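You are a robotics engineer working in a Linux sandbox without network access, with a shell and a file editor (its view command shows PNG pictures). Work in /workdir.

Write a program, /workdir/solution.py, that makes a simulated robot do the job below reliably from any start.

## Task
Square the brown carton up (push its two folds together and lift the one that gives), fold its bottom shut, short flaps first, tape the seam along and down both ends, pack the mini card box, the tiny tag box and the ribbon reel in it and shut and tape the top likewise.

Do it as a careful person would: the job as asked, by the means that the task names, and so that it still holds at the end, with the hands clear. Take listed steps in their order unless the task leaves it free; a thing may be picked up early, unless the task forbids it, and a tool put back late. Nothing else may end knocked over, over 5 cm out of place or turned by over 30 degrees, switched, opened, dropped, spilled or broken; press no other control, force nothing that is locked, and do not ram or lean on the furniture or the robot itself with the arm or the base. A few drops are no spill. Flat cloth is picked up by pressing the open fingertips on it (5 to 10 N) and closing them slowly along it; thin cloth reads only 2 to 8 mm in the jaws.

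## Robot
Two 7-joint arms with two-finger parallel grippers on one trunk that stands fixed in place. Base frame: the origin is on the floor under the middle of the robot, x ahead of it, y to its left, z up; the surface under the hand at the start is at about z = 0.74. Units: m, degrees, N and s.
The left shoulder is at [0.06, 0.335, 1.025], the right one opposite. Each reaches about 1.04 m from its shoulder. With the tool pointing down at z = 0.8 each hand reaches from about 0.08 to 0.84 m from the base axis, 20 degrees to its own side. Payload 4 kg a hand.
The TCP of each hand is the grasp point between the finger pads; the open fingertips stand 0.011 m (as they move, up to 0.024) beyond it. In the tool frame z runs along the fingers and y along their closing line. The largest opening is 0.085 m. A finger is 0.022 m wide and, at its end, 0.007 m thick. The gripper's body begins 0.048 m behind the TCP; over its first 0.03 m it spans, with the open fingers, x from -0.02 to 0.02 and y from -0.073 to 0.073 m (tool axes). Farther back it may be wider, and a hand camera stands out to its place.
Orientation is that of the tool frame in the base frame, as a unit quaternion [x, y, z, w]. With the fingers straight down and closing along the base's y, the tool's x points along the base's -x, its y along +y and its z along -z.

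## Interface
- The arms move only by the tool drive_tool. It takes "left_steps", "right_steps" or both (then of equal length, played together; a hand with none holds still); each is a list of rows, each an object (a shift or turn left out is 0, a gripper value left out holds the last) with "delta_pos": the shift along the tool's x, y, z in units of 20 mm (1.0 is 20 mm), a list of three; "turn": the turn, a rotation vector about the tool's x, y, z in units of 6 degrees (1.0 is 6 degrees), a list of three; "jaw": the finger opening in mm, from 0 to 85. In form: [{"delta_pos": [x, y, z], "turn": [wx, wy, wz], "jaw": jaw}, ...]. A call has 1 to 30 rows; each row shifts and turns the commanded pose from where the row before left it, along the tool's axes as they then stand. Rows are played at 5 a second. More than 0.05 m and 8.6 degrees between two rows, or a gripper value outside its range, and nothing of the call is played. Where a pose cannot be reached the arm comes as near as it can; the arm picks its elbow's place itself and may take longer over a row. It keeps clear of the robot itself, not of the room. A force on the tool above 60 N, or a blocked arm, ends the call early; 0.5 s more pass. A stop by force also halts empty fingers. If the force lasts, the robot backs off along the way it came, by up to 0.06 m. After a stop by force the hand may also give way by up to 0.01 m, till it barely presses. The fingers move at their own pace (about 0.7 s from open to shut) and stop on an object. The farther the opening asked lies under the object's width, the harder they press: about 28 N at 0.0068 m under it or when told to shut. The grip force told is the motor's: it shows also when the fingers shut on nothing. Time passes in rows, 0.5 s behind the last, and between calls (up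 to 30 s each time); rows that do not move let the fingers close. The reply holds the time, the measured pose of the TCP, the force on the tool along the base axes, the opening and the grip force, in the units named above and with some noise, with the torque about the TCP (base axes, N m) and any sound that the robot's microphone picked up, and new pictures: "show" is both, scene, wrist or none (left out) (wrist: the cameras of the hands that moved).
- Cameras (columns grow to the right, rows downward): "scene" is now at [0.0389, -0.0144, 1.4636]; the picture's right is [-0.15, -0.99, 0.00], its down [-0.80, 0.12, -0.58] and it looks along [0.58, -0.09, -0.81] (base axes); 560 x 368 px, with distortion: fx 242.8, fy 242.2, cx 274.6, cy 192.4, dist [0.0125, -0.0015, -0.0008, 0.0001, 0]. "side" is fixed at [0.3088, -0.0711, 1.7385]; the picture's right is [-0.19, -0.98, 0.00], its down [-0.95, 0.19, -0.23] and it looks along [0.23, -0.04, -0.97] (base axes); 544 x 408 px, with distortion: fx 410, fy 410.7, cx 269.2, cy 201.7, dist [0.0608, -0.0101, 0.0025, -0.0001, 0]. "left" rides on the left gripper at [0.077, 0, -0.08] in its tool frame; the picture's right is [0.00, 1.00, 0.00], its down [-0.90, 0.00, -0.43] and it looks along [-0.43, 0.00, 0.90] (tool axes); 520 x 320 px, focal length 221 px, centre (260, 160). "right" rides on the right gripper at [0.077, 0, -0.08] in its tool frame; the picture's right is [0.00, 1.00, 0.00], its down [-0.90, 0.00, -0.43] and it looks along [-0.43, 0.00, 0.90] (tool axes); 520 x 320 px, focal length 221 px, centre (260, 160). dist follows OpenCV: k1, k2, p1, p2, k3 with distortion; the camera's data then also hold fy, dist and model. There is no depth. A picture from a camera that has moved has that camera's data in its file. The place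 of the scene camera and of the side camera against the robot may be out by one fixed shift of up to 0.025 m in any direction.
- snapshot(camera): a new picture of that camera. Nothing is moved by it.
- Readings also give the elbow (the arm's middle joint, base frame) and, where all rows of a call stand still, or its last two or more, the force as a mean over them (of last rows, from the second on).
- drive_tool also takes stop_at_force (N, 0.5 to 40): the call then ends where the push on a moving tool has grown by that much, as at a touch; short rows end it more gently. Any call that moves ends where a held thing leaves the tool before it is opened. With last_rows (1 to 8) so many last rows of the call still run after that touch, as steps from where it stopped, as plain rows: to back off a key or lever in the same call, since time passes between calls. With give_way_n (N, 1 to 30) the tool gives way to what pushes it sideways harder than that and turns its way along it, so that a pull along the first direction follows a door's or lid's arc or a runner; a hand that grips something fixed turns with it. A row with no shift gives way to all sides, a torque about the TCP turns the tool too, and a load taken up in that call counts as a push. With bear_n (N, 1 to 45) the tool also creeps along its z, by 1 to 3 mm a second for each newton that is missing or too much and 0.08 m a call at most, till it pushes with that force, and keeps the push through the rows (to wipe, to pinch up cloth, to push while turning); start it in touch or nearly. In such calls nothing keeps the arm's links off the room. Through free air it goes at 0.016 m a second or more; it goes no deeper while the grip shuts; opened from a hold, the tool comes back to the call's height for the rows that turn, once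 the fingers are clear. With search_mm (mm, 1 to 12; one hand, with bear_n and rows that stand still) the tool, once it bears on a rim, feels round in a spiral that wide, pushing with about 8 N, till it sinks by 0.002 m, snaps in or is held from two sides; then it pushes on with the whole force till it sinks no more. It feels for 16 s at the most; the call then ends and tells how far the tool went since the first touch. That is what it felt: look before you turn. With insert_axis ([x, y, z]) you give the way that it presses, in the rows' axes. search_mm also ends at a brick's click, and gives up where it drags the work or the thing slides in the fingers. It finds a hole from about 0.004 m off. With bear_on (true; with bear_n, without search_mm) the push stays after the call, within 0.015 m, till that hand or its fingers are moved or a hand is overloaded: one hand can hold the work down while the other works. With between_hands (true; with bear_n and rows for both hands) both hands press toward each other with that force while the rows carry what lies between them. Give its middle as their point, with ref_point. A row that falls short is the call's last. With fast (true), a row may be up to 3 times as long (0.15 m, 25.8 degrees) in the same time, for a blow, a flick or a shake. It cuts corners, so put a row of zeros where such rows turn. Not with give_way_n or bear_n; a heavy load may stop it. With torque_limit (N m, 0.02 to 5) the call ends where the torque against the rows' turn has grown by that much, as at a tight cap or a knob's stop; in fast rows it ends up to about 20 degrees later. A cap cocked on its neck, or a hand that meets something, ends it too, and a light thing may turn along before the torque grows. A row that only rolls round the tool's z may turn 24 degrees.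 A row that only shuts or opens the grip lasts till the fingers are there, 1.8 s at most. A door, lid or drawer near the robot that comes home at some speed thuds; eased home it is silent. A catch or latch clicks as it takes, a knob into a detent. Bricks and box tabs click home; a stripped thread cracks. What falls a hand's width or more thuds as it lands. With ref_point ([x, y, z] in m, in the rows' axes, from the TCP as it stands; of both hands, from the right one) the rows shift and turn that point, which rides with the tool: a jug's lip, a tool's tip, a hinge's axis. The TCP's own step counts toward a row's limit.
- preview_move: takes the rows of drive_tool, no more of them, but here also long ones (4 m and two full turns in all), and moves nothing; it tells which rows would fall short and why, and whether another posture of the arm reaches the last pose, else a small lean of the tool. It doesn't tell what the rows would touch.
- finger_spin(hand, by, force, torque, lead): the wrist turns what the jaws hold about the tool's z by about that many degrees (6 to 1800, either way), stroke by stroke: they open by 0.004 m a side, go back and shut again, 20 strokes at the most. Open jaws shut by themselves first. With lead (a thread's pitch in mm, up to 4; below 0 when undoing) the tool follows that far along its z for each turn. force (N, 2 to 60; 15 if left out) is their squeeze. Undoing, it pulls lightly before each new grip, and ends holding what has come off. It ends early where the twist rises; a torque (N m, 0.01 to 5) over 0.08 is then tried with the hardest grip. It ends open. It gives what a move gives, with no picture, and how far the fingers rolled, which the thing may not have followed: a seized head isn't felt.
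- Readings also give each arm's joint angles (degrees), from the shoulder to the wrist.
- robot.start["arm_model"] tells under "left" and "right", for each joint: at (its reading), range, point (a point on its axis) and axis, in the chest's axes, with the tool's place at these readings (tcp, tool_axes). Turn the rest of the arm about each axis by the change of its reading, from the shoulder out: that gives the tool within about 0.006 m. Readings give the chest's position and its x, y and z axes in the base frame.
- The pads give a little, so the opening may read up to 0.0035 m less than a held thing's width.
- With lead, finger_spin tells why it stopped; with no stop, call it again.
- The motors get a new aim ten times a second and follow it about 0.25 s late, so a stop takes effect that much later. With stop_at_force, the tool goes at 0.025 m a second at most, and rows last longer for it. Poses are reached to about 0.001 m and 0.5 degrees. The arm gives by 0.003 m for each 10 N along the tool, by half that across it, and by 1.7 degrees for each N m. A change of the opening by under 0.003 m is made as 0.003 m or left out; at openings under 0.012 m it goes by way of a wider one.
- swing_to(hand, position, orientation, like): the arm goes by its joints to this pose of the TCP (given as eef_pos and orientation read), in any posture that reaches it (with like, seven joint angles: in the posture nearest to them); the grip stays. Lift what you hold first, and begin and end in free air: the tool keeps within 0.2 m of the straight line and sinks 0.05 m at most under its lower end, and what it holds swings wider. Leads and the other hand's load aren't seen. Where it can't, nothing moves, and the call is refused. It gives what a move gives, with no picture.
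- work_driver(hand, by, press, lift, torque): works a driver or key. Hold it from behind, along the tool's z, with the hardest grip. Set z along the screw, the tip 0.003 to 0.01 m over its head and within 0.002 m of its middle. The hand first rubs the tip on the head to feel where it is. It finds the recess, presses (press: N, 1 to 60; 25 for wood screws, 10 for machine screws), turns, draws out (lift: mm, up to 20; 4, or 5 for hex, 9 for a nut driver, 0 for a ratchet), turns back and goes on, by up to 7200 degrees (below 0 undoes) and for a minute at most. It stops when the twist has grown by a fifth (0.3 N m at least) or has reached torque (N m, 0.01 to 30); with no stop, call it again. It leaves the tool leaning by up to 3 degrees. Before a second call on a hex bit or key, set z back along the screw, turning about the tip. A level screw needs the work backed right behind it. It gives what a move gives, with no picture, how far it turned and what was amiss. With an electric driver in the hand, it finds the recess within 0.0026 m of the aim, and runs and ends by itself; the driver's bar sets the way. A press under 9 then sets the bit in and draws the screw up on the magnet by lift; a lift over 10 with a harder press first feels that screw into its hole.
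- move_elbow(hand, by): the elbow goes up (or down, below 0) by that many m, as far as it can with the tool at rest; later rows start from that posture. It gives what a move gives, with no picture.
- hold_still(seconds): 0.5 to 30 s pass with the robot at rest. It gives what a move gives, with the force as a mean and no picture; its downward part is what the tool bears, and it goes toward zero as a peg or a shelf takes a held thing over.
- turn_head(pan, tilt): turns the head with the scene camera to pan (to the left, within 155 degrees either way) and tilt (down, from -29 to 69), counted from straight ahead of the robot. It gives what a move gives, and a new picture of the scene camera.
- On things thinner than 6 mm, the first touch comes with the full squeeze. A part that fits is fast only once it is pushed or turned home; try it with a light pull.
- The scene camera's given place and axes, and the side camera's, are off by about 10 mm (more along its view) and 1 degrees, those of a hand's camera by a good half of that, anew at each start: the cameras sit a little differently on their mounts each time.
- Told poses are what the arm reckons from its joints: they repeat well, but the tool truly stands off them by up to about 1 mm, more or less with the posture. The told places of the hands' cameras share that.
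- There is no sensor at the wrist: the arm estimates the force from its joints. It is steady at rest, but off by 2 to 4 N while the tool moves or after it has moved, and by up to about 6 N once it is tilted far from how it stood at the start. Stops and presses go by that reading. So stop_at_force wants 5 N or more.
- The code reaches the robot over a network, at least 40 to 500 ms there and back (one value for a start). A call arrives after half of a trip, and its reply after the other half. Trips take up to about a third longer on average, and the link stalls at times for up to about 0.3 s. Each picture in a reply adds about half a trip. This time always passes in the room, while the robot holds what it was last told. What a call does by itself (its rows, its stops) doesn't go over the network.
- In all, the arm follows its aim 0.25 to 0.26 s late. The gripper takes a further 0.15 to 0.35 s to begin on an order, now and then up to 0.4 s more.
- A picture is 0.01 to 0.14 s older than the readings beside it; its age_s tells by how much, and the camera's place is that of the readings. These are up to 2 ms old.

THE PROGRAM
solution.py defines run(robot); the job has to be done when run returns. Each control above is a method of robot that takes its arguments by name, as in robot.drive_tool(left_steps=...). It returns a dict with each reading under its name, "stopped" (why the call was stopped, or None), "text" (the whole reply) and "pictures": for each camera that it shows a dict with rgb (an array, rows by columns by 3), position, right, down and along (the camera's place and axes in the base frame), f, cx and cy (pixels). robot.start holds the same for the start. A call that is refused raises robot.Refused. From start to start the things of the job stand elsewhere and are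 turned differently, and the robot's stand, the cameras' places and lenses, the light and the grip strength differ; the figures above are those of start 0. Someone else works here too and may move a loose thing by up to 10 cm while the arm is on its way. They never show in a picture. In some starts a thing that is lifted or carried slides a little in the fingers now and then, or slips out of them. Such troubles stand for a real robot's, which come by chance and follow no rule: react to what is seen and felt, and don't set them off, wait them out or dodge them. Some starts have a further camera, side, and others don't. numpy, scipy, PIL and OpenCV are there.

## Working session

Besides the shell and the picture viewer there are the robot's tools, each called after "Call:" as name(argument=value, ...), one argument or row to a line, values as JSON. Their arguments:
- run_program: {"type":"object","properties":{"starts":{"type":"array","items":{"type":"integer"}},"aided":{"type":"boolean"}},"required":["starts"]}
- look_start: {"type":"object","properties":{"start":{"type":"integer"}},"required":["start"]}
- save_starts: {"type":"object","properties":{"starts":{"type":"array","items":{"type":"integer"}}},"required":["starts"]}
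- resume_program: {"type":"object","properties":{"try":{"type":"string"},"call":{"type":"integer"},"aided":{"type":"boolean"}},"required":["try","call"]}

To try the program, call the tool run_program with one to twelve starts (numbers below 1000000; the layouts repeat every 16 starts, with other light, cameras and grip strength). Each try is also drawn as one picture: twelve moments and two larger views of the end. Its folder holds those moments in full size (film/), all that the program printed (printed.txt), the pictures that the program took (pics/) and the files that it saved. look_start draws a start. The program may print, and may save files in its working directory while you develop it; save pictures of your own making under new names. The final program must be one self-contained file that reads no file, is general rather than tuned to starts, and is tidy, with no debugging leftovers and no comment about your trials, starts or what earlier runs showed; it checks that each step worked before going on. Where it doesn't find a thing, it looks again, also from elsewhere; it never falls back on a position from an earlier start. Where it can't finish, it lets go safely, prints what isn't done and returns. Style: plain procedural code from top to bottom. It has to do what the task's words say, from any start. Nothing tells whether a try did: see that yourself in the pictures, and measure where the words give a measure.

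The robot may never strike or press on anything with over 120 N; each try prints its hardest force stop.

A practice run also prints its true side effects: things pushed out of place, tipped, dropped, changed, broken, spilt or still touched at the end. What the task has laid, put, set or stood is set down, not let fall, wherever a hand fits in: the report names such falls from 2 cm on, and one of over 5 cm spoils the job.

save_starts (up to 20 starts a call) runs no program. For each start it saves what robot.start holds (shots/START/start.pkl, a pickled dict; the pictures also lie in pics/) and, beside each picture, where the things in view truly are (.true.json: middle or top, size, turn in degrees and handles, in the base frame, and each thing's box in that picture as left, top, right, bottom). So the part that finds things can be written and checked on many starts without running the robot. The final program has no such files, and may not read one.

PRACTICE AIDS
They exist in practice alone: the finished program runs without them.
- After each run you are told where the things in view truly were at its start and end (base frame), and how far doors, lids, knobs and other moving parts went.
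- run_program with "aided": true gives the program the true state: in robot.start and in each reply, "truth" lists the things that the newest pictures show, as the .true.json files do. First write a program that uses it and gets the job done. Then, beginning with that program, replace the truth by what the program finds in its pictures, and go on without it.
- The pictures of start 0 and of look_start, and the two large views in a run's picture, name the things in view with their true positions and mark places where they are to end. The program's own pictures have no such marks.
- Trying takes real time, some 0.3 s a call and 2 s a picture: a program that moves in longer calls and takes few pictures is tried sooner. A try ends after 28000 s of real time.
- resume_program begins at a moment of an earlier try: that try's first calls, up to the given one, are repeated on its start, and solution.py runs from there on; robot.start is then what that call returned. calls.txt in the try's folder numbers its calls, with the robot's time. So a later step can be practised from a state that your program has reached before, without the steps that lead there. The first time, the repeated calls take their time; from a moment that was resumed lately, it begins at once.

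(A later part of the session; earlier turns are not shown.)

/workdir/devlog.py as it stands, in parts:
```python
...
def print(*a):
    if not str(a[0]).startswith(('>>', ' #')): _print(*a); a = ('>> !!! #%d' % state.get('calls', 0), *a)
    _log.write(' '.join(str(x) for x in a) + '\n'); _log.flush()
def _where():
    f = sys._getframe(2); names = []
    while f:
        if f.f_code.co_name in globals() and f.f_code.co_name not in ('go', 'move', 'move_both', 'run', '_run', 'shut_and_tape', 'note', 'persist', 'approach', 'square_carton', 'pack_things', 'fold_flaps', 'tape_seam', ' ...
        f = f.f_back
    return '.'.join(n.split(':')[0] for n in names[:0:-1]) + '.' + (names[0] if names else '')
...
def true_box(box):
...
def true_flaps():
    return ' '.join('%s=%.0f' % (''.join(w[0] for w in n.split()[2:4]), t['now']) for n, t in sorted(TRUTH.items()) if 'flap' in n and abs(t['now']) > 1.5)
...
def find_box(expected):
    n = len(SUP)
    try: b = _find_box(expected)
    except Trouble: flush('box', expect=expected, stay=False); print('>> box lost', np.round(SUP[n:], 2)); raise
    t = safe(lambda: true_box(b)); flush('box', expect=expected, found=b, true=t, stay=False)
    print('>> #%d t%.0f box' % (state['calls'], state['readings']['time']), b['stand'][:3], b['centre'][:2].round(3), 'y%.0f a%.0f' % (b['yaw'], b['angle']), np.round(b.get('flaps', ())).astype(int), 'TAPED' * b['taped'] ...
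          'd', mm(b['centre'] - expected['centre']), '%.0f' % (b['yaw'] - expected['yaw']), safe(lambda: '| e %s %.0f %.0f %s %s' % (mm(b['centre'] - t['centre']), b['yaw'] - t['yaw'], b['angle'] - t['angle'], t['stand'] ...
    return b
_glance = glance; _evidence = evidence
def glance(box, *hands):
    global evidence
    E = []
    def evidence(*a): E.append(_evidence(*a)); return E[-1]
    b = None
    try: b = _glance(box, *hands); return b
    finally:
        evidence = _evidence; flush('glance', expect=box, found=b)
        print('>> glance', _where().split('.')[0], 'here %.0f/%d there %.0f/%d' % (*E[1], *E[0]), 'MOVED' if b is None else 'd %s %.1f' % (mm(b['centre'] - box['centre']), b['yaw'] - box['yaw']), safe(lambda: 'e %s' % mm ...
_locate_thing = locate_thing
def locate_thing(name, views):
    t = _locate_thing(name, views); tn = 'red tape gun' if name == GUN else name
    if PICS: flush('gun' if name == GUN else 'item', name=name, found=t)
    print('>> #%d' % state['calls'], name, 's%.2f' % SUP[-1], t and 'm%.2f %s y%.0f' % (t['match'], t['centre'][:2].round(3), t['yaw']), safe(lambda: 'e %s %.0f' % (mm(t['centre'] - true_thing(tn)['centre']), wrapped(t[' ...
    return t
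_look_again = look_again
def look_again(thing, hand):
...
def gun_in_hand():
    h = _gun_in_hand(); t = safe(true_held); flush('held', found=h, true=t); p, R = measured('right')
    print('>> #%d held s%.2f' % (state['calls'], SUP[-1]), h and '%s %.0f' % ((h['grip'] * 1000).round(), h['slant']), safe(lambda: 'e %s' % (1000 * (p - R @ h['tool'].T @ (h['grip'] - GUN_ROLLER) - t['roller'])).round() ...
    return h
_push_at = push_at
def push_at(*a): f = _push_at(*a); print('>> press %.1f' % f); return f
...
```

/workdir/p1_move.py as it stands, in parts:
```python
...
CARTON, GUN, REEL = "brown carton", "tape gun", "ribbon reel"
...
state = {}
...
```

```bash
cd /workdir; sed -n 1,370p p3_job.py
```

```text
# ---------------------------------------------------------------- choosing room on the table

def clearance(centre, yaw, half_length, half_width, discs):
    """The gap between a rectangle and the nearest of the discs (x, y, radius)."""
    local = np.abs((discs[:, :2] - centre[:2]) @ yawed(yaw)[:2, :2]) - (half_length, half_width)
    return (np.linalg.norm(np.maximum(local, 0), axis=1) + np.minimum(local.max(axis=1), 0) - discs[:, 2]).min()


def lack(room, wanted):
    return max(0.0, wanted - room)


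def discs_on(thing, spots):
    return [(*(thing["centre"] + yawed(thing["yaw"]) @ vec(x, y, 0))[:2], radius) for x, y, radius in spots]


def footprint(thing):
    if thing["name"] == GUN:
        return discs_on(thing, ((-0.14, -0.017, 0.016), (-0.10, -0.017, 0.02), (-0.06, -0.017, 0.02),
                                (0.037, 0.0075, 0.058), (0.10, -0.03, 0.025), (0.14, -0.05, 0.016)))
    length, width, _ = ITEMS[thing["name"]]
    return discs_on(thing, [(side * (length - width) / 2, 0, width * (0.6 if length > width else 0.5)) for side in (-1, 1)])


def loose_things(but=None):
    return np.array([disc for name, thing in state["things"].items() if name != but for disc in footprint(thing)])


def squaring_place(flat):
    """The middle and yaw at which the flat carton is best squared: where it lies, if there is room."""
    discs, middle, yaw = loose_things(), flat["centre"], wrapped(flat["yaw"] + 90) - 90

    def cost(shift, new_yaw):
        centre, along, across = middle + shift, heading(new_yaw), heading(new_yaw + 90)
        crowding = sum(lack(clearance(middle + shift * share, yaw + (new_yaw - yaw) * share ** 2,
                                      0.165, 0.114, discs), 0.002) for share in np.linspace(0.125, 1, 8)) / 4
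        crowding += lack(clearance(centre - 0.182 * along, new_yaw, 0.018, 0.033, discs), 0.003)
        crowding += lack(clearance(centre + 0.19 * along, new_yaw, 0.025, 0.07, discs), 0.005)
        crowding += sum(lack(table_room(centre + x * along + y * across), room)
                        for x, y, room in ((-0.17, 0, 0.02), (0, -0.08, 0), (-0.16, 0.114, 0), (0.16, 0.114, 0.01)))
        for hand, x in (("left", -0.17), ("right", 0.16)):
            span = np.linalg.norm((centre + x * along - shoulder(hand))[:2])
            crowding += lack(span, 0.30) + lack(0.60, span)
        effort = np.linalg.norm(shift) + 0.001 * abs(new_yaw - yaw)
        best_yaw = -93 + 70 * ((centre + WIDTH / 2 * along)[1] + 0.22)
        return crowding + 0.002 * lack(13, abs(new_yaw - best_yaw)) + 0.03 * effort + 0.002 * (effort > 0)

    options = itertools.product([vec(x, y, 0) for x in np.arange(-5, 6) * 0.02 for y in np.arange(-8, 6) * 0.015],
                                (yaw, -82, -92, -102))
    shift, new_yaw = min(options, key=lambda option: cost(*option))
    return middle + shift, new_yaw


def working_place():
    """Where the carton stands for the rest of the job, and the yaw of its seam.

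    The right arm can draw the gun over it only along a line that passes just outside its shoulder.
    """
    discs, places = loose_things(), []
    for span, bearing, skew in itertools.product(np.arange(0.42, 0.485, 0.01), range(8, 34, 2), (4, 6, 8, 10, 12)):
        centre, yaw = at_height(shoulder("right"), 0) + span * heading(bearing), 180 + bearing + skew
        roll, wrist = centre - 0.18 * heading(yaw), centre - 0.15 * heading(yaw) + 0.26 * heading(yaw + 90)
        cost = lack(clearance(centre, 0, 0, 0, discs), 0.125) + lack(table_room(centre), 0.13)
        cost += lack(table_room(roll), -0.005) + lack(table_room(wrist), -0.08)
        cost += 0.1 * abs(span - 0.45) + 0.0001 * abs(bearing - 16) + 0.001 * abs(skew - 8 + 150 * (span - 0.45))
        places.append((cost, centre, yaw))
    return min(places, key=lambda place: place[0])[1:]


# ---------------------------------------------------------------- squaring the carton

def approach(box, ways):
    """Brings the hands over their work, and makes sure that the carton still stands as it did."""
    for hand, way in ways.items():
        reach(hand, way)
    glance(box, *ways)


def slide_flat(flat, middle, yaw):
    """Slides the flat carton over the table under the fingertips of both hands."""
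    start, start_yaw = flat["centre"], wrapped(flat["yaw"] + 90) - 90

    def pose(hand, share, lift):
        along = heading(start_yaw + (yaw - start_yaw) * share ** 2)
        outward, top = (along, 0.0117) if hand == "right" else (-along, 0.0085)
        point = at_height(start + (middle - start) * share + 0.115 * outward, TABLE + top + lift)
        ahead = at_height(point - shoulder(hand), 0)
        return touching(point, UP, hand_axes(-along, unit(ahead), np.clip(130 * (0.40 - np.linalg.norm(ahead)), 0, 18)))

    approach(flat, {hand: [pose(hand, 0, 0.06), pose(hand, 0, 0), pose(hand, 1, 0)] for hand in HANDS})
    move_both(pose, [(0, 0.01)], step=0.02)
    move_both(pose, [(0, -0.005)], step=0.004)
    move_both(pose, [(share, -0.005) for share in np.linspace(0.1, 1, 10)], step=0.008, turn=4)
    move_both(pose, [(1, 0.05)], step=0.02)
    return {**flat, "centre": middle, "yaw": yaw}


def square_up(flat):
    """Pushes the two folds together, lifts the right one and bends the walls past square, so that they stay."""
    along, across, opened = heading(flat["yaw"]), heading(flat["yaw"] + 90), flat["angle"]
    left_fold = at_height(flat["centre"], TABLE) - along * (LENGTH + WIDTH * cos(opened)) / 2

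    def fingers(hand, x, z, lean):
        outward = 1 if hand == "right" else -1
        axes = about(across, outward * lean) @ yawed(flat["yaw"]) @ DOWN
        edge = left_fold + x * along + z * UP
        return edge - axes[:, 2] * tip_length(50) - outward * 0.011 * axes[:, 0], axes, 50

    def slide(angle):
        return WIDTH * max(0, cos(opened) - cos(min(angle, 90))) if angle > 16 else 0

    def stop(angle, lean, back=0.0, lift=0.0):
        x = 0.0015 + slide(angle) - 0.003 * sin(angle) * (angle > 16) * (1 if angle < 60 else 0.7)
        return fingers("left", x - back, 0.0012 + 0.022 * sin(lean) + lift, lean)

    def arc(angle, press, lift=0.0):
        radius = WIDTH - press
        return fingers("right", slide(angle) + LENGTH + radius * cos(angle), CARD + radius * sin(angle) + lift, 8)

    first = max(opened, 2)
    approach(flat, {"left": [stop(0, 6, 0.011, 0.06), stop(0, 6), stop(90, 22)],
                    "right": [arc(first, -0.015, 0.06), arc(first, 0), arc(90, 0), arc(137, 0)]})
    if go({"left": [stop(0, 6, 0.011, 0.01)], "right": [arc(first, -0.015, 0.01)]}, step=0.008, feel=10):
        raise Trouble("something lies beside a fold")
    go({"left": [stop(0, 6, 0.007), stop(0, 6)], "right": [arc(first, -0.010), arc(first, 0.004)]}, step=0.004)
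    for angle, press in ((4, 0.008), (8, 0.012), (12, 0.015), (16, 0.015)):
        if angle > opened:
            move("right", arc(angle, press), step=0.005)
    for angle, lean, press in ((22, 6, 0.011), (30, 6, 0.010), (45, 6, 0.008), (60, 10, 0.007), (70, 16, 0.006),
                               (80, 20, 0.006), (90, 22, 0.006)):
        if angle > opened:
            go({"left": [stop(angle, lean)], "right": [arc(angle, press)]}, step=0.008, turn=5)
    move("left", stop(90, 22, 0.03), stop(90, 20, 0.06, 0.1), stop(90, 20, 0.18, 0.22))
    for angle, press in ((100, 0.004), (110, 0.002), (120, -0.001), (130, -0.002), (137, -0.002)):
        move("right", arc(angle, press), step=0.008)
    wait(100)
    move("right", arc(120, -0.001), arc(110, 0.002), arc(100, 0.003), arc(88, 0.002), step=0.008)
    move("right", arc(88, -0.02), step=0.004)
    move("right", arc(88, -0.02, 0.08))
    return {"stand": "lying", "centre": at_height(left_fold + along * (slide(90) + LENGTH / 2), 0),
            "yaw": flat["yaw"], "angle": 87}


def square(flat):
    """Squares the flat carton up, where there is room for that."""
    middle, yaw = squaring_place(flat)
    goal = {"centre": middle, "yaw": yaw}
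    if flat["angle"] < 10 and not same_place(flat, goal, 0.005, 3):
        flat = find_box(slide_flat(flat, middle, yaw))
        if not same_place(flat, goal, 0.025, 8):
            raise Trouble("the flat carton didn't slide along")
    return square_up(flat)


# ---------------------------------------------------------------- moving the squared carton

def carry(box, start, end, half, rolls, tilts):
    """Squeezes the carton between the shut fingertips of both hands, rolls it about that line and sets it down.

    start and end are the point midway between the fingertips and the yaw of the line from left to right.
    Of the rolls, and of the tilts by which the fingers point down, those that suit the arms are taken.
    """
    def tip(hand, first, tilt, roll, point, yaw, rolled, tilted, out):
        inward, angle = heading(yaw) * (1 if hand == "left" else -1), first + rolled * roll
        level = about(heading(yaw), angle) @ np.column_stack([UP, np.cross(inward, UP), inward])
        edge = (0.011 * abs(cos(angle)) + 0.007 * abs(sin(angle))) * UP
        tilting = about(np.cross(UP, inward), tilted * tilt)
        return point - inward * (half + out) + edge - tilting @ (edge + 0.024 * inward), tilting @ level, 0

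    def plan(hand, roll):
        return max((best_posture(hand, [tip(hand, *hold, roll, *station) for station in whole])[0], hold)
                   for hold in itertools.product((90, -90), tilts))

    def pose(hand, *station):
        return tip(hand, *plans[roll][hand][1], roll, *station)

    (source, yaw), (target, new_yaw), squeeze = start, end, -0.005
    if rolls == (0,):
        aloft = [(source + 0.02 * UP, yaw, 0, 1), (target + 0.02 * UP, new_yaw, 1, 1)]
    else:
        free, free_yaw = vec(0.47, -0.16, TABLE + 0.19), new_yaw + wrapped(-88 - new_yaw) / 2
        aloft = [(at_height(source, free[2]), yaw, 0, 1), (free, free_yaw, 0, 1), (free, free_yaw, 0, 0),
                 (free, free_yaw, 0.5, 0), (free, free_yaw, 1, 0), (free, free_yaw, 1, 1),
                 (at_height(target, free[2]), new_yaw, 1, 1)]
    aloft = [(*station, squeeze) for station in aloft]
    down, away = (target - 0.002 * UP, new_yaw, 1, 1), (target + 0.15 * UP, new_yaw, 1, 1, 0.04)
    whole = [(source + 0.13 * UP, yaw, 0, 1, 0.04), (source, yaw, 0, 1, 0.025), (source, yaw, 0, 1, squeeze), *aloft,
             (*down, squeeze), (*down, 0.03), away]
    plans = {roll: {hand: plan(hand, roll) for hand in HANDS} for roll in rolls}
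    roll = max(rolls, key=lambda roll: min(plans[roll].values()))
    approach(box, {hand: [pose(hand, *station) for station in whole] for hand in HANDS})
    move_both(pose, whole[1:2], step=0.025)
    move_both(pose, whole[2:3], step=0.004)
    try:
        move_both(pose, aloft + [(target + 0.008 * UP, new_yaw, 1, 1, squeeze)], step=0.012, turn=5.5)
    except Trouble:
        go({hand: [(at_height(aimed(hand)[0], TABLE + 0.08), aimed(hand)[1])] for hand in HANDS}, step=0.008, feel=8, loosely=True)
        raise
    move_both(pose, [(*down, squeeze), (*down, 0.012)], step=0.003)
    move_both(pose, whole[-2:])


def stand_up(box):
    """Stands the lying tube on its top flaps, where it has room to be turned."""
    place, _ = state["place"] = working_place()
    carry(box, (at_height(box["centre"], TABLE + 0.071), box["yaw"]), (at_height(place, TABLE + FLAP + HEIGHT / 2), -85),
          LENGTH / 2 + CARD, (-90,), (40,))
    return {"stand": "inverted", "centre": place, "yaw": 275, "angle": box["angle"], "flaps": (0, 0, 0, 0)}


def turn_lengthwise(box):
    """Turns the standing tube by a long flap till its seam runs toward the robot."""
    place, travel = state["place"]
    centre, yaw = box["centre"], travel + wrapped(box["yaw"] - travel - 30, 180) + 30

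    def pose(middle, now, z, opening):
        flap = middle + (WIDTH + CARD) / 2 * heading(now + 90)
        return at_height(flap, rim_height(box) + FLAP + z), yawed(now) @ DOWN, opening

    way = [pose(centre, now, -0.004, 0) for now in np.linspace(yaw, travel, 6)] + [pose(place, travel, -0.004, 0)]
    approach(box, {"right": [pose(centre, yaw, 0.05, 44), *way]})
    move("right", pose(centre, yaw, -0.005, 44), step=0.015)
    try:
        set_jaws("right", 0)
        move("right", *way[1:], step=0.01, turn=5)
    finally:
        set_jaws("right", 44)
    move("right", pose(place, travel, 0.06, 44))
    return {**box, "centre": place, "yaw": travel}


def turn_over(box):
    """Turns the carton onto its taped bottom."""
    place, travel = state["place"]
    carry(box, (at_height(box["centre"], TABLE + 0.084), box["yaw"] + 90), (at_height(place, TABLE + 0.079), travel + 90),
          WIDTH / 2 + CARD, (180, -180), (40, 52))
    return {"stand": "upright", "centre": place, "yaw": travel, "angle": 180 - box["angle"], "flaps": (0, 0, 0, 0)}


def in_place(box):
    place, travel = state["place"]
    return same_place(box, {"centre": place, "yaw": travel}, 0.02, 6)


def put_in_place(box):
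    place, travel = state["place"]
    if abs(wrapped(box["yaw"] - travel)) > 25 and max(np.abs(box["flaps"])) < 12:
        return turn_lengthwise(box)
    grip = rim_height(box) - 0.025
    carry(box, (at_height(box["centre"], grip), box["yaw"] + 90), (at_height(place, grip), travel + 90),
          WIDTH / 2 + CARD, (0,), (40, 52))
    return {**box, "centre": place, "yaw": travel}


# ---------------------------------------------------------------- folding the flaps

def on_flap(hinge, outward, angle, distance, axes, off=0.0):
    """The shut fingertips on the outer face of a flap that is folded in by an angle."""
    normal = outward * cos(angle) + UP * sin(angle)
    point = hinge + distance * (UP * cos(angle) - outward * sin(angle))
    return touching(point + normal * (CARD + off), normal, axes)


def fold_short_flaps(box):
    """Bends both short flaps past flat and holds them there till they keep the fold.

    Over the packed things they go down till they touch them.
    """
    rim, along, _ = box_frame(box)

    def pose(hand, angle, off=0.0, lift=0.0):
        outward, axes = -along, hand_axes(-along, -along, np.interp(angle, (35, 80), (0, 14)))
        if hand == "left":
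            outward, axes = along, about(along, np.interp(angle, (50, 130, 150), (28, 9, 4))) @ hand_axes(along, along, 12)
        return on_flap(rim + outward * LENGTH / 2 + (lift - 0.0045) * UP, outward, angle, 0.05, axes, off)

    first = min(box["flaps"][:2])
    deepest = 152 if box["stand"] == "inverted" else 146
    approach(box, {hand: [pose(hand, first, 0.02, 0.06), pose(hand, first), pose(hand, deepest)] for hand in HANDS[::-1]})
    move_both(pose, [(first, 0.02)], step=0.02)
    move_both(pose, [(angle,) for angle in np.linspace(first, deepest, 11)], step=0.008)
    wait(20)
    move_both(pose, [(angle,) for angle in np.linspace(deepest, 80, 5)] + [(60, 0, 0.07)], step=0.012)
    return {**box, "flaps": (88, 88, *box["flaps"][2:])}


def fold_long_flaps(box):
    """Folds both long flaps flat and holds them, so that they spring back only part of the way.

    Together they would wedge the short flaps between them, so the right hand backs the carton while the left folds.
    """
    rim, along, across = box_frame(box)
    axes = {"left": hand_axes(-along, -across, 40), "right": hand_axes(across, across, 30)}

    def pose(hand, angle, off=0.0, lift=0.0):
        outward = across if hand == "right" else -across
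        return on_flap(rim + outward * WIDTH / 2 + lift * UP, outward, angle, 0.045, axes[hand], off)

    def backing(off):
        return touching(rim + (WIDTH / 2 + CARD + off) * across - 0.008 * UP, across, axes["right"])

    def arc(hand):
        return [pose(hand, angle) for angle in np.linspace(first[hand], 88, 8)]

    first = dict(zip(HANDS, box["flaps"][2:]))
    outside = {hand: pose(hand, min(first[hand], 0), 0.025, 0.06) for hand in HANDS}
    approach(box, {"left": [outside["left"], *arc("left")], "right": [outside["right"], backing(0.04), backing(0), *arc("right")]})
    go({"left": [pose("left", first["left"], 0.02)], "right": [backing(0.04)]}, step=0.02)
    move("right", backing(0), step=0.008)
    if move("left", *arc("left"), step=0.007, feel=30):
        go({"left": [pose("left", first["left"], 0.025), outside["left"]], "right": [backing(0.04), outside["right"]]}, step=0.015)
        raise Trouble("a long flap jams on the short ones")
    move("left", pose("left", 90, -0.006), step=0.004)
    move("right", backing(0.04), pose("right", first["right"], 0.02), step=0.015)
    move("right", *arc("right"), pose("right", 90, -0.004), step=0.007)
    wait(20)
    move_both(pose, [(75,), (60,), (45,), (30, 0.03, 0.03), (0, 0.08, 0.08)], step=0.015)
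    return {**box, "flaps": (88, 88, 52, 52)}


def fold_flaps(box):
    """Folds the short flaps till they lie flat enough, then the long ones over them."""
    if not in_place(box):
        box = find_box(put_in_place(box))
    for attempt in range(3):
        if max(box["flaps"][2:]) < 25 and (attempt == 0 or min(box["flaps"][:2]) < 80):
            box = find_box(fold_short_flaps(box))
    if max(box["flaps"][2:]) < 25 and min(box["flaps"][:2]) < 70:
        raise Trouble("a short flap doesn't stay folded")
    return fold_long_flaps(box)


def spread_long_flaps(box):
    """Bends both long flaps outward, to make room for the hand."""
    rim, along, across = box_frame(box)

    def pose(hand, angle, inside=0.0, lift=0.0):
        outward = across if hand == "right" else -across
        normal = outward * cos(angle) + UP * sin(angle)
        point = rim + outward * WIDTH / 2 + 0.05 * (UP * cos(angle) - outward * sin(angle)) + lift * UP
        return touching(point - normal * inside, -normal, hand_axes(across if hand == "right" else -along, outward, 15))

    approach(box, {hand: [pose(hand, 0, -0.02, 0.08), pose(hand, 0, 0.02), pose(hand, -50)] for hand in HANDS})
    move_both(pose, [(0, 0.022, 0.04), (0, 0.022)], step=0.02)
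    move_both(pose, [(0,), (-17,), (-34,), (-50,)], step=0.008)
    wait(2)
    move_both(pose, [(-20,), (0, 0.005, 0.01), (0, 0, 0.07), (0, -0.10, 0.12)], step=0.015)
    return {**box, "flaps": (0, 0, -25, -25)}


# ---------------------------------------------------------------- holding things

def grip(hand, name, grasp, opening):
    """Lowers the open fingers round a thing and closes them on it."""
    if move(hand, grasp, step=0.008, feel=10):
        raise Trouble(f"the fingers met something over the {name}")
    set_jaws(hand, opening)
    wait(0.5)
    if abs(gap(hand) - held_width(name) + 0.5) > 2.2:
        set_jaws(hand, grasp[2])
        raise Trouble(f"the fingers didn't close on the {name}")
    state["loads"][hand] = name


def let_go(hand, opening):
    del state["loads"][hand]
    set_jaws(hand, opening)
    wait(0.5)
```

```bash
cd /workdir; sed -n 371,720p p3_job.py
```

```text
# ---------------------------------------------------------------- taping

def gun_axes(travel, tilt):
    """The gun upright on the line of travel: nose down at tilt 0, and ahead of the handle above 0."""
    along = heading(travel)
    nose, roll_side = along * sin(tilt) - UP * cos(tilt), -along * cos(tilt) - UP * sin(tilt)
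    return np.column_stack([nose, roll_side, np.cross(nose, roll_side)])


def gun_grasp(gun):
    axes = yawed(gun["yaw"])
    return at_height(gun["centre"], TABLE + GUN_THICKNESS / 2) + axes @ GUN_GRIP, axes @ yawed(180) @ DOWN


def gun_rest(slant=33):
    """Where the gun hangs between table and carton, with the fingers slanting down to it."""
    return vec(0.42, -0.44, 1.12), gun_axes(185, 0) @ pitched(-slant) @ yawed(180) @ DOWN


def gun_rising(gun):
    """The way along which the gun turns in the fingers, by its weight, while its nose stays on the table."""
    grasp = gun_grasp(gun)
    return [shifted(grasp, 0.203 * (sin(slant) * UP + (1 - cos(slant)) * grasp[1][:, 0])) for slant in (11, 22, GUN_SLANT)]


def gun_leaving(gun):
    """The way on from there to the rest, round the side that the wrist allows."""
    position, axes = shifted(gun_rising(gun)[-1], 0.15 * UP)
    halfway = (position + gun_rest()[0]) / 2, yawed((-115 - wrapped(gun["yaw"] - 30)) / 2) @ axes
    return [(position, axes), halfway, gun_rest(80), gun_rest()]


def take_gun():
    """Takes the gun by its handle and lets it sink to a slant in the fingers, where they hold it best against twist."""
    gun = find_thing(GUN, "right")
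    grasp = (*gun_grasp(gun), 50)
    reach("right", [shifted(grasp, 0.07 * UP), grasp, *gun_rising(gun), *gun_leaving(gun)])
    look_again(gun, "right")
    state.setdefault("gun home", gun)
    grip("right", GUN, grasp, 19)
    move("right", *gun_rising(gun), step=0.008)
    set_jaws("right", 0)
    wait(0.5)
    move("right", *gun_leaving(gun), step=0.03, turn=6)


def put_gun_back():
    """Lays the gun down where it was taken from; the place is kept in mind till the gun is seen to lie there."""
    home = state["gun home"]
    rising, grasp = gun_rising(home), gun_grasp(home)
    move("right", *gun_leaving(home)[::-1], shifted(rising[-1], 0.04 * UP), step=0.03, turn=6)
    move("right", *rising[::-1], shifted(grasp, 0.002 * UP), step=0.008)
    let_go("right", 50)
    move("right", shifted(grasp, 0.12 * UP))
    state["things"][GUN] = home
    if same_place(find_thing(GUN, "right"), home, 0.03, 15):
        del state["gun home"]


def return_gun(box):
    take_gun()
    put_gun_back()
    return box


def lay_tape(box, held):
    """Rolls the tape up the far end, along the seam and down the near end, and cuts it there.

    x runs along the seam from its middle toward the robot, z up from the rim; both tell the roller's axle.
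    """
    def gun_pose(x, z, tilt):
        rim, along, _ = box_frame(box)
        axes = gun_axes(box["yaw"], tilt)
        return rim + x * along + (z + 0.0025) * UP + axes @ (held["grip"] - GUN_ROLLER), axes @ held["tool"]

    def press(end, z, tilt, depth, force, stiffness):
        """Presses the roller from free air on the near (1) or far (-1) end, and returns the x that gives the force."""
        rim, along, _ = box_frame(box)
        settle("right")
        unloaded = wrench("right")
        for attempt in range(3):
            move("right", gun_pose(end * (off_wall - depth), z, tilt), step=0.004)
            felt = push_at("right", rim + end * off_wall * along + z * UP, end * along, unloaded)
            if abs(felt - force) < 0.15 * force or attempt == 2:
                return end * (off_wall - depth)
            depth += np.clip(0.7 * (force - felt) / stiffness, -0.003, 0.004)

    def hold(z):
        rim, along, _ = box_frame(box)
        back = heading(box["yaw"] - 35)
        return touching(rim + 0.07 * along + (CARD + z) * UP, UP, hand_axes(-back, back, 24), 56)

    def pin(z, aside):
        rim, along, across = box_frame(box)
        return touching(rim - 0.062 * along - aside * across + (CARD + z) * UP, UP, hand_axes(-along, -across, 45))

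    wall = LENGTH / 2 + CARD
    off_wall, top = wall + ROLLER_RADIUS, ROLLER_RADIUS - 0.005
    beside = shifted(hold(0.06), -0.15 * heading(box["yaw"] + 90))
    reach("left", [hold(0.09), hold(0), beside, pin(0.05, 0.1), pin(0, 0)])
    move("left", hold(0.05), hold(-0.011), step=0.008)
    box = glance({**box, "flaps": (90, 90, 90, 90)}, "left")

    move("right", gun_pose(-0.11, 0.06, -18), gun_pose(-0.124, 0.03, -12), step=0.025)
    for force in (5.8, 6.8, 7.8):
        held = gun_in_hand() or held
        move("right", gun_pose(-0.122, -0.058, 2), step=0.025)
        far = press(-1, -0.058, 2, 0.003 * force + 0.0006, force, 300)
        move("right", gun_pose(far, -0.012, -5), step=0.004, turn=3)
        if heard("rip"):
            break
        move("right", gun_pose(-0.124, -0.012, -5), gun_pose(-0.124, 0.03, -12), step=0.012)
    else:
        raise Trouble("the tape doesn't stick on the far end")
    move("right", gun_pose(far, -0.005, -6), gun_pose(far, 0.015, -9), gun_pose(0.008 - wall, top, -10), step=0.004, turn=3)
    move("right", gun_pose(0, top, 0), step=0.008)

    move("left", hold(0.03), beside, pin(0.05, 0.1), pin(0.015, 0.053), step=0.03, turn=6)
    move("left", pin(-0.012, 0.053), step=0.006)
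    move("right", gun_pose(0, top, 0), gun_pose(wall - 0.002, top, 0), step=0.008)
    move("left", pin(0.01, 0.053), pin(0.01, 0), pin(-0.014, 0), step=0.008)

    move("right", gun_pose(wall + 0.004, 0.012, 0), gun_pose(wall + 0.012, 0.014, -20), gun_pose(wall + 0.016, 0.012, -57),
         step=0.008, turn=5)
    held = gun_in_hand() or held
    move("right", gun_pose(off_wall + 0.007, -0.004, -57), step=0.006)
    near = press(1, -0.004, -57, 0.011, 6.5, 580)
    move("right", gun_pose(near, -0.06, -57), step=0.004)
    for tilt in (-48, -40, -33):
        blade = gun_axes(box["yaw"], tilt) @ (GUN_ROLLER - GUN_BLADE) @ heading(box["yaw"])
        move("right", gun_pose(near + 0.002 + max(0, blade - ROLLER_RADIUS), -0.06, tilt), step=0.006, turn=3)
        if heard("snap"):
            break
    move("right", gun_pose(0.145, -0.06, max(tilt, -40)), step=0.006)
    move("right", gun_pose(0.15, 0.05, -25), gun_rest(), step=0.025, turn=6)
    move("left", pin(0.03, 0), pin(0.10, 0.10))
    return box


def tape_seam(box):
    if not in_place(box):
        box = find_box(put_in_place(box))
    take_gun()
    held = gun_in_hand()
    if not held or abs(held["slant"] - GUN_SLANT) > 14 or abs(held["grip"][0] - GUN_GRIP[0] + 0.007) > 0.018:
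        raise Trouble("the gun has shifted in the fingers")
    box = state["box"] = lay_tape(find_box(box), held)
    put_gun_back()
    return box


# ---------------------------------------------------------------- packing

def grasp_height(name):
    return max(ITEMS[name][2] - 0.002, 0.027)


def grasp_for(item, box):
    """The best grasp of a thing across its width, or None where the arm can't take it as it lies."""
    name = item["name"]
    flaps = np.array(discs_on(box, itertools.product((-0.07, 0, 0.07), (-0.07, 0.07), (0.03,))))

    def grasp(azimuth):
        axes = hand_axes(heading(azimuth), -heading(azimuth), GRASP_LEAN)
        return at_height(item["centre"], TABLE + grasp_height(name)) - 0.004 * heading(azimuth), axes, held_width(name) + 24

    def worth(azimuth):
        pose = grasp(azimuth)
        for_fingers = clearance(pose[0], azimuth, 0.012, pose[2] / 2000 + 0.008, loose_things(but=name))
        for_hand = clearance(pose[0], azimuth, 0.08, 0.065, flaps)
        comfort = best_posture("left", [shifted(pose, 0.06 * UP), pose])[0]
        return min(comfort, 24) - 100 * (comfort < 2) - 2000 * (lack(for_fingers, 0.005) + lack(for_hand, 0.005))

    turns = range(0, 360, 45) if name == REEL else (0, 180)
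    best, azimuth = max((worth(item["yaw"] + turn), item["yaw"] + turn) for turn in turns)
    return grasp(azimuth) if best > -50 else None


def draw_nearer(item):
    """Hooks the fingertips behind a thing that lies too far off and draws it over the table."""
    inward = unit(vec(0.2, 0.25, 0) - item["centre"])
    behind = np.hypot(*ITEMS[item["name"]][:2]) / 2 + 0.02

    def pose(drawn, lift):
        tip = at_height(item["centre"], TABLE + 0.008 + lift) + (drawn - behind) * inward
        return touching(tip, UP, hand_axes(-inward, inward, 30), 22)

    if table_room(item["centre"] + 0.11 * inward) < 0.03:
        raise Trouble(f"the {item['name']} can't be taken where it lies")
    reach("left", [pose(0, 0.06), pose(0, 0), pose(0.13, 0)])
    move("left", pose(0, 0), step=0.008, feel=10)
    move("left", pose(0.13, 0), pose(0.12, 0.01), pose(0.11, 0.07), step=0.008)
    item["centre"] = item["centre"] + 0.10 * inward


def pick_up(name, box):
    item = find_thing(name, "left")
    if grasp_for(item, box) is None:
        draw_nearer(item)
        item = find_thing(name, "left")
    grasp = state["taken"] = grasp_for(item, box)
    if grasp is None:
        raise Trouble(f"the {name} can't be taken where it lies")
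    reach("left", [shifted(grasp, 0.05 * UP), grasp])
    look_again(item, "left")
    grip("left", name, grasp, held_width(name) - 5)
    move("left", shifted(grasp[:2], 0.05 * UP), step=0.015)


def set_back():
    """Sets the thing in the left hand down where it was taken from."""
    grasp = state["taken"]
    reach("left", [shifted(grasp[:2], 0.06 * UP), grasp[:2]])
    move("left", grasp[:2], step=0.008, feel=8)
    let_go("left", grasp[2])
    move("left", shifted(grasp, 0.06 * UP))


def make_room(box):
    """Opens the fingers between the two boxes, which slides them to the ends of the carton."""
    rim, _, across = box_frame(box)

    def pose(z, opening):
        return at_height(rim + 0.005 * across, TABLE + 0.046 + z), hand_axes(across, -across, GRASP_LEAN), opening

    approach(box, {"left": [pose(0.19, 15), pose(0, 15)]})
    move("left", pose(0.05, 15), step=0.02)
    if not move("left", pose(0, 15), step=0.008, feel=8):
        move("left", *[pose(0, opening) for opening in (30, 45, 55, 63)])
        set_jaws("left", 40)
    move("left", pose(0.19, 40), step=0.025)


def pack(box, name, end):
    """Picks a thing up and sets it down in the carton: at its near end (1), its far end (-1) or the middle (0)."""
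    width = ITEMS[name][1]

    def inside(z, x=1.0):
        rim, along, across = box_frame(box)
        tilt = 25 * abs(end)
        axes = about(across, -end * 25) @ hand_axes(across, -across, GRASP_LEAN)
        floor = TABLE + 2 * CARD + grasp_height(name) * cos(tilt) + width / 2 * sin(tilt)
        return at_height(rim + end * x * (0.0705 - width / 2) * along + 0.005 * across, floor + z), axes

    if end == 0:
        make_room(box)
    pick_up(name, box)
    reach("left", [inside(0.22, 0.7), inside(0)])
    box = glance(box, "left")
    move("left", inside(0.15, 0.7))
    move("left", inside(0.06, 0.7), inside(0.03), inside(0.002), step=0.008, feel=8)
    low = aimed("left")
    if low[0][2] > inside(0.036)[0][2]:
        move("left", inside(0.2, 0.7), step=0.02)
        raise Trouble(f"the {name} met something on its way into the carton")
    let_go("left", 1000 * width + (14 if end else 8))
    move("left", shifted(low, -0.035 * low[1][:, 2]), step=0.008)
    move("left", inside(0.08, 0.6), inside(0.2, 0.6), step=0.02)
    return box


# ---------------------------------------------------------------- the job

def withdraw():
    """Takes both hands up and off the work, and puts back what they hold."""
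    for hand in ("right", "left"):
        position, axes = state["aim"][hand] = measured(hand)
        back = position - 0.03 * axes[:, 2] * (hand not in state["loads"])
        if position[2] < SWING_HEIGHT - 0.05:
            move(hand, (back, axes), (at_height(back, min(back[2] + 0.2, SWING_HEIGHT)), axes), step=0.015, loosely=True)
    if "right" in state["loads"]:
        put_gun_back()
    if "left" in state["loads"]:
        set_back()


def persist(step, done, *details):
    """Does a step till a look at the carton shows that it is done; after any trouble the hands first withdraw."""
    troubled = False
    for _ in range(ATTEMPTS):
        try:
            if troubled:
                withdraw()
                find_box(state["box"])
                troubled = False
            if done(state["box"]) or done(find_box(step(state["box"], *details))):
                return
            raise Trouble("the look after it shows it undone")
        except Trouble as trouble:
            print(f"{step.__name__}: {trouble}")
            troubled = True
    raise Trouble(f"{step.__name__} failed {ATTEMPTS} times")


def square_carton():
    survey()
    persist(square, lambda box: box["angle"] > 80)
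    persist(stand_up, lambda box: box["stand"] == "inverted")


def shut_and_tape():
    persist(put_in_place, in_place)
    persist(fold_flaps, lambda box: min(box["flaps"][2:]) > 35)
    persist(tape_seam, lambda box: box["taped"])
    persist(return_gun, lambda box: "gun home" not in state)


def pack_things():
    persist(turn_over, lambda box: box["stand"] == "upright")
    persist(spread_long_flaps, lambda box: max(box["flaps"][2:]) < -12)
    for name, end in zip(ITEMS, (-1, 1, 0)):
        persist(pack, lambda box: name in box["contents"], name, end)
        del state["things"][name]


def run(robot):
    state.clear()
    state.update(robot=robot, readings=dict(robot.start), sounds="", loads={}, things={})
    load_arms(robot.start)
    state["aim"] = {hand: measured(hand) for hand in HANDS}
    to_do = {"square the carton up": square_carton, "shut and tape its bottom": shut_and_tape,
             "pack the three things": pack_things, "shut and tape its top": shut_and_tape}
    try:
        for name, job in list(to_do.items()):
            job()
            del to_do[name]
    except Trouble as trouble:
        print(f"Given up: {trouble}. Not done: {', '.join(to_do)}.")
    for _ in range(ATTEMPTS):
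        try:
            withdraw()
            for hand in HANDS:
                park(hand)
            return
        except Trouble as trouble:
            print(f"Clearing the hands: {trouble}")
```

```bash
cd /workdir; python3 - <<'E'
s=open('devlog.py').read()
s=s.replace("'TAPED' * b['taped']","'TAPED' * bool(b['taped'])")
# exception-proof prints
s=s.replace("""    print('>> #%d t%.0f box' % (state['calls'], state['readings']['time']), b['stand'][:3]""","""    try: print('>> #%d t%.0f box' % (state['calls'], state['readings']['time']), b['stand'][:3]""")
s=s.replace("""true_flaps())))
    return b
_glance""","""true_flaps())))
    except Exception as e: print('>> logfail', repr(e))
    return b
_glance""")
s=s.replace("""        print('>> glance', _where()""","""        try: print('>> glance', _where()""")
s=s.replace("""true_box(b)['centre'])))
_locate_thing""","""true_box(b)['centre'])))
        except Exception as e: print('>> logfail', repr(e))
_locate_thing""")
s=s.replace("""    print('>> #%d' % state['calls'], name, 's%.2f'""","""    try: print('>> #%d' % state['calls'], name, 's%.2f'""")
s=s.replace("""(name != REEL))))
    return t""","""(name != REEL))))
    except Exception as e: print('>> logfail', repr(e))
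    return t""")
s=s.replace("""    print('>> #%d held s%.2f'""","""    try: print('>> #%d held s%.2f'""")
s=s.replace("""t['roller'])).round()))
    return h""","""t['roller'])).round()))
    except Exception as e: print('>> logfail', repr(e))
    return h""")
open('devlog.py','w').write(s)
E
./mk.sh p1_move.py p2a.py p2b.py p3_job.py devlog.py; python3 -c "import solution"; cat lg.sh; ./lg.sh 30 '>>' 049_start12; ./lg.sh 30 '>>' 049_start2
```

```text
#!/bin/bash
# lg.sh N regex [run]: tail of a run's log, shortened
d=${3:+/workdir/runs/$3/}; d=${d:-$(ls -d /workdir/runs/*/ | tail -1)}
grep -E "${2:->>|Trouble|Error}" ${d}log.txt | tail -${1:-20} | sed -E 's/stage\.//; s/\.reach:[0-9]*/>/; s/ q \[.*//; s/  +/ /g; s/\[ /[/g; s/>> TEXT //' | cut -c1-170
>> calib m0.75 [0.531 -0.109] y-20.2 sup [0.34 0.34 0.26 0.23 0.26 0.24 0.25 0.21] pads [0.38 0.35] ('e', array([1, 1]))
>> #28 tape gun s0.31 m0.84 [0.558 -0.46 ] y343 e [1 2] 0
>> #28 mini card box s0.31 m0.89 [0.539 0.098] y114 e [-1 0] 1
>> #28 tiny tag box s0.24 m0.91 [0.347 0.105] y90 e [0 -1] 1
>> #28 ribbon reel s0.21 m0.77 [0.65 0.126] y0 e [-2 0] -0
>> == #28 t84 square
>> glance here 167/674 there 167/674 d [0 -1] -0.3 e [1 0]
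>> #51 t149 box lyi [0.52 -0.153] y-77 a2 [] s0.26 d [9 1] 5 | e [0 0] -0 0 
>> glance here 124/505 there 124/505 d [0 -1] -0.2 e [0 -1]
>> #90 t332 box lyi [0.534 -0.205] y-77 a93 [] s0.24 d [0 13] 0 | e [0 0] 0 1 
>> == #90 t332 stand_up
>> glance stand_up here 180/682 there 180/682 d [-1 1] -0.2 e [-1 1]
>> !!! #110 ERROR Traceback (most recent call last):
 print('>> == #%d t%.0f' % (state['calls'], state['readings']['time']), step.__name__, *details); save_state(); _persist(step, done, *details)
 print('>> #%d t%.0f box' % (state['calls'], state['readings']['time']), b['stand'][:3], b['centre'][:2].round(3), 'y%.0f a%.0f' % (b['yaw'], b['angle']), np.round(b.get(
>> END real 706 s card [0.547, 0.101, 0.756] y123 t0 | tag [0.347, 0.106, 0.754] y89 t0 | reel [0.652, 0.126, 0.753] y51 t0 | tape [0.557, -0.462, 0.769] y-17 t0 
>> calib m0.70 [0.412 -0.127] y-101.9 sup [0.28 0.29 0.29 0.27 0.23 0.23 0.24 0.22] pads [0.37 0.32] ('e', array([0, 0]))
>> #29 tape gun s0.39 m0.87 [0.463 -0.389] y16 e [1 0] 0
>> #29 mini card box s0.25 m0.92 [0.478 0.154] y84 e [1 -2] -1
>> #29 tiny tag box s0.34 m0.82 [0.383 0.113] y127 e [1 -1] -1
>> #29 ribbon reel s0.19 m0.77 [0.593 0.054] y0 e [0 -3] -0
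>> == #29 t81 square
>> glance here 143/516 there 143/516 d [0 -2] 0.3 e [0 -2]
>> #68 t257 box lyi [0.402 -0.178] y-102 a91 [] s0.28 d [4 15] -0 | e [-1 2] -0 -2 
>> == #68 t257 stand_up
>> glance stand_up here 188/693 there 189/691 d [1 -3] 0.5 e [-1 -1]
>> !!! #86 ERROR Traceback (most recent call last):
 print('>> == #%d t%.0f' % (state['calls'], state['readings']['time']), step.__name__, *details); save_state(); _persist(step, done, *details)
 print('>> #%d t%.0f box' % (state['calls'], state['readings']['time']), b['stand'][:3], b['centre'][:2].round(3), 'y%.0f a%.0f' % (b['yaw'], b['angle']), np.round(b.get(
>> END real 571 s card [0.477, 0.156, 0.756] y-95 t0 | tag [0.337, 0.184, 0.754] y128 t0 | reel [0.593, 0.057, 0.753] y-128 t0 | tape [0.462, -0.389, 0.769] y16 t0 
```

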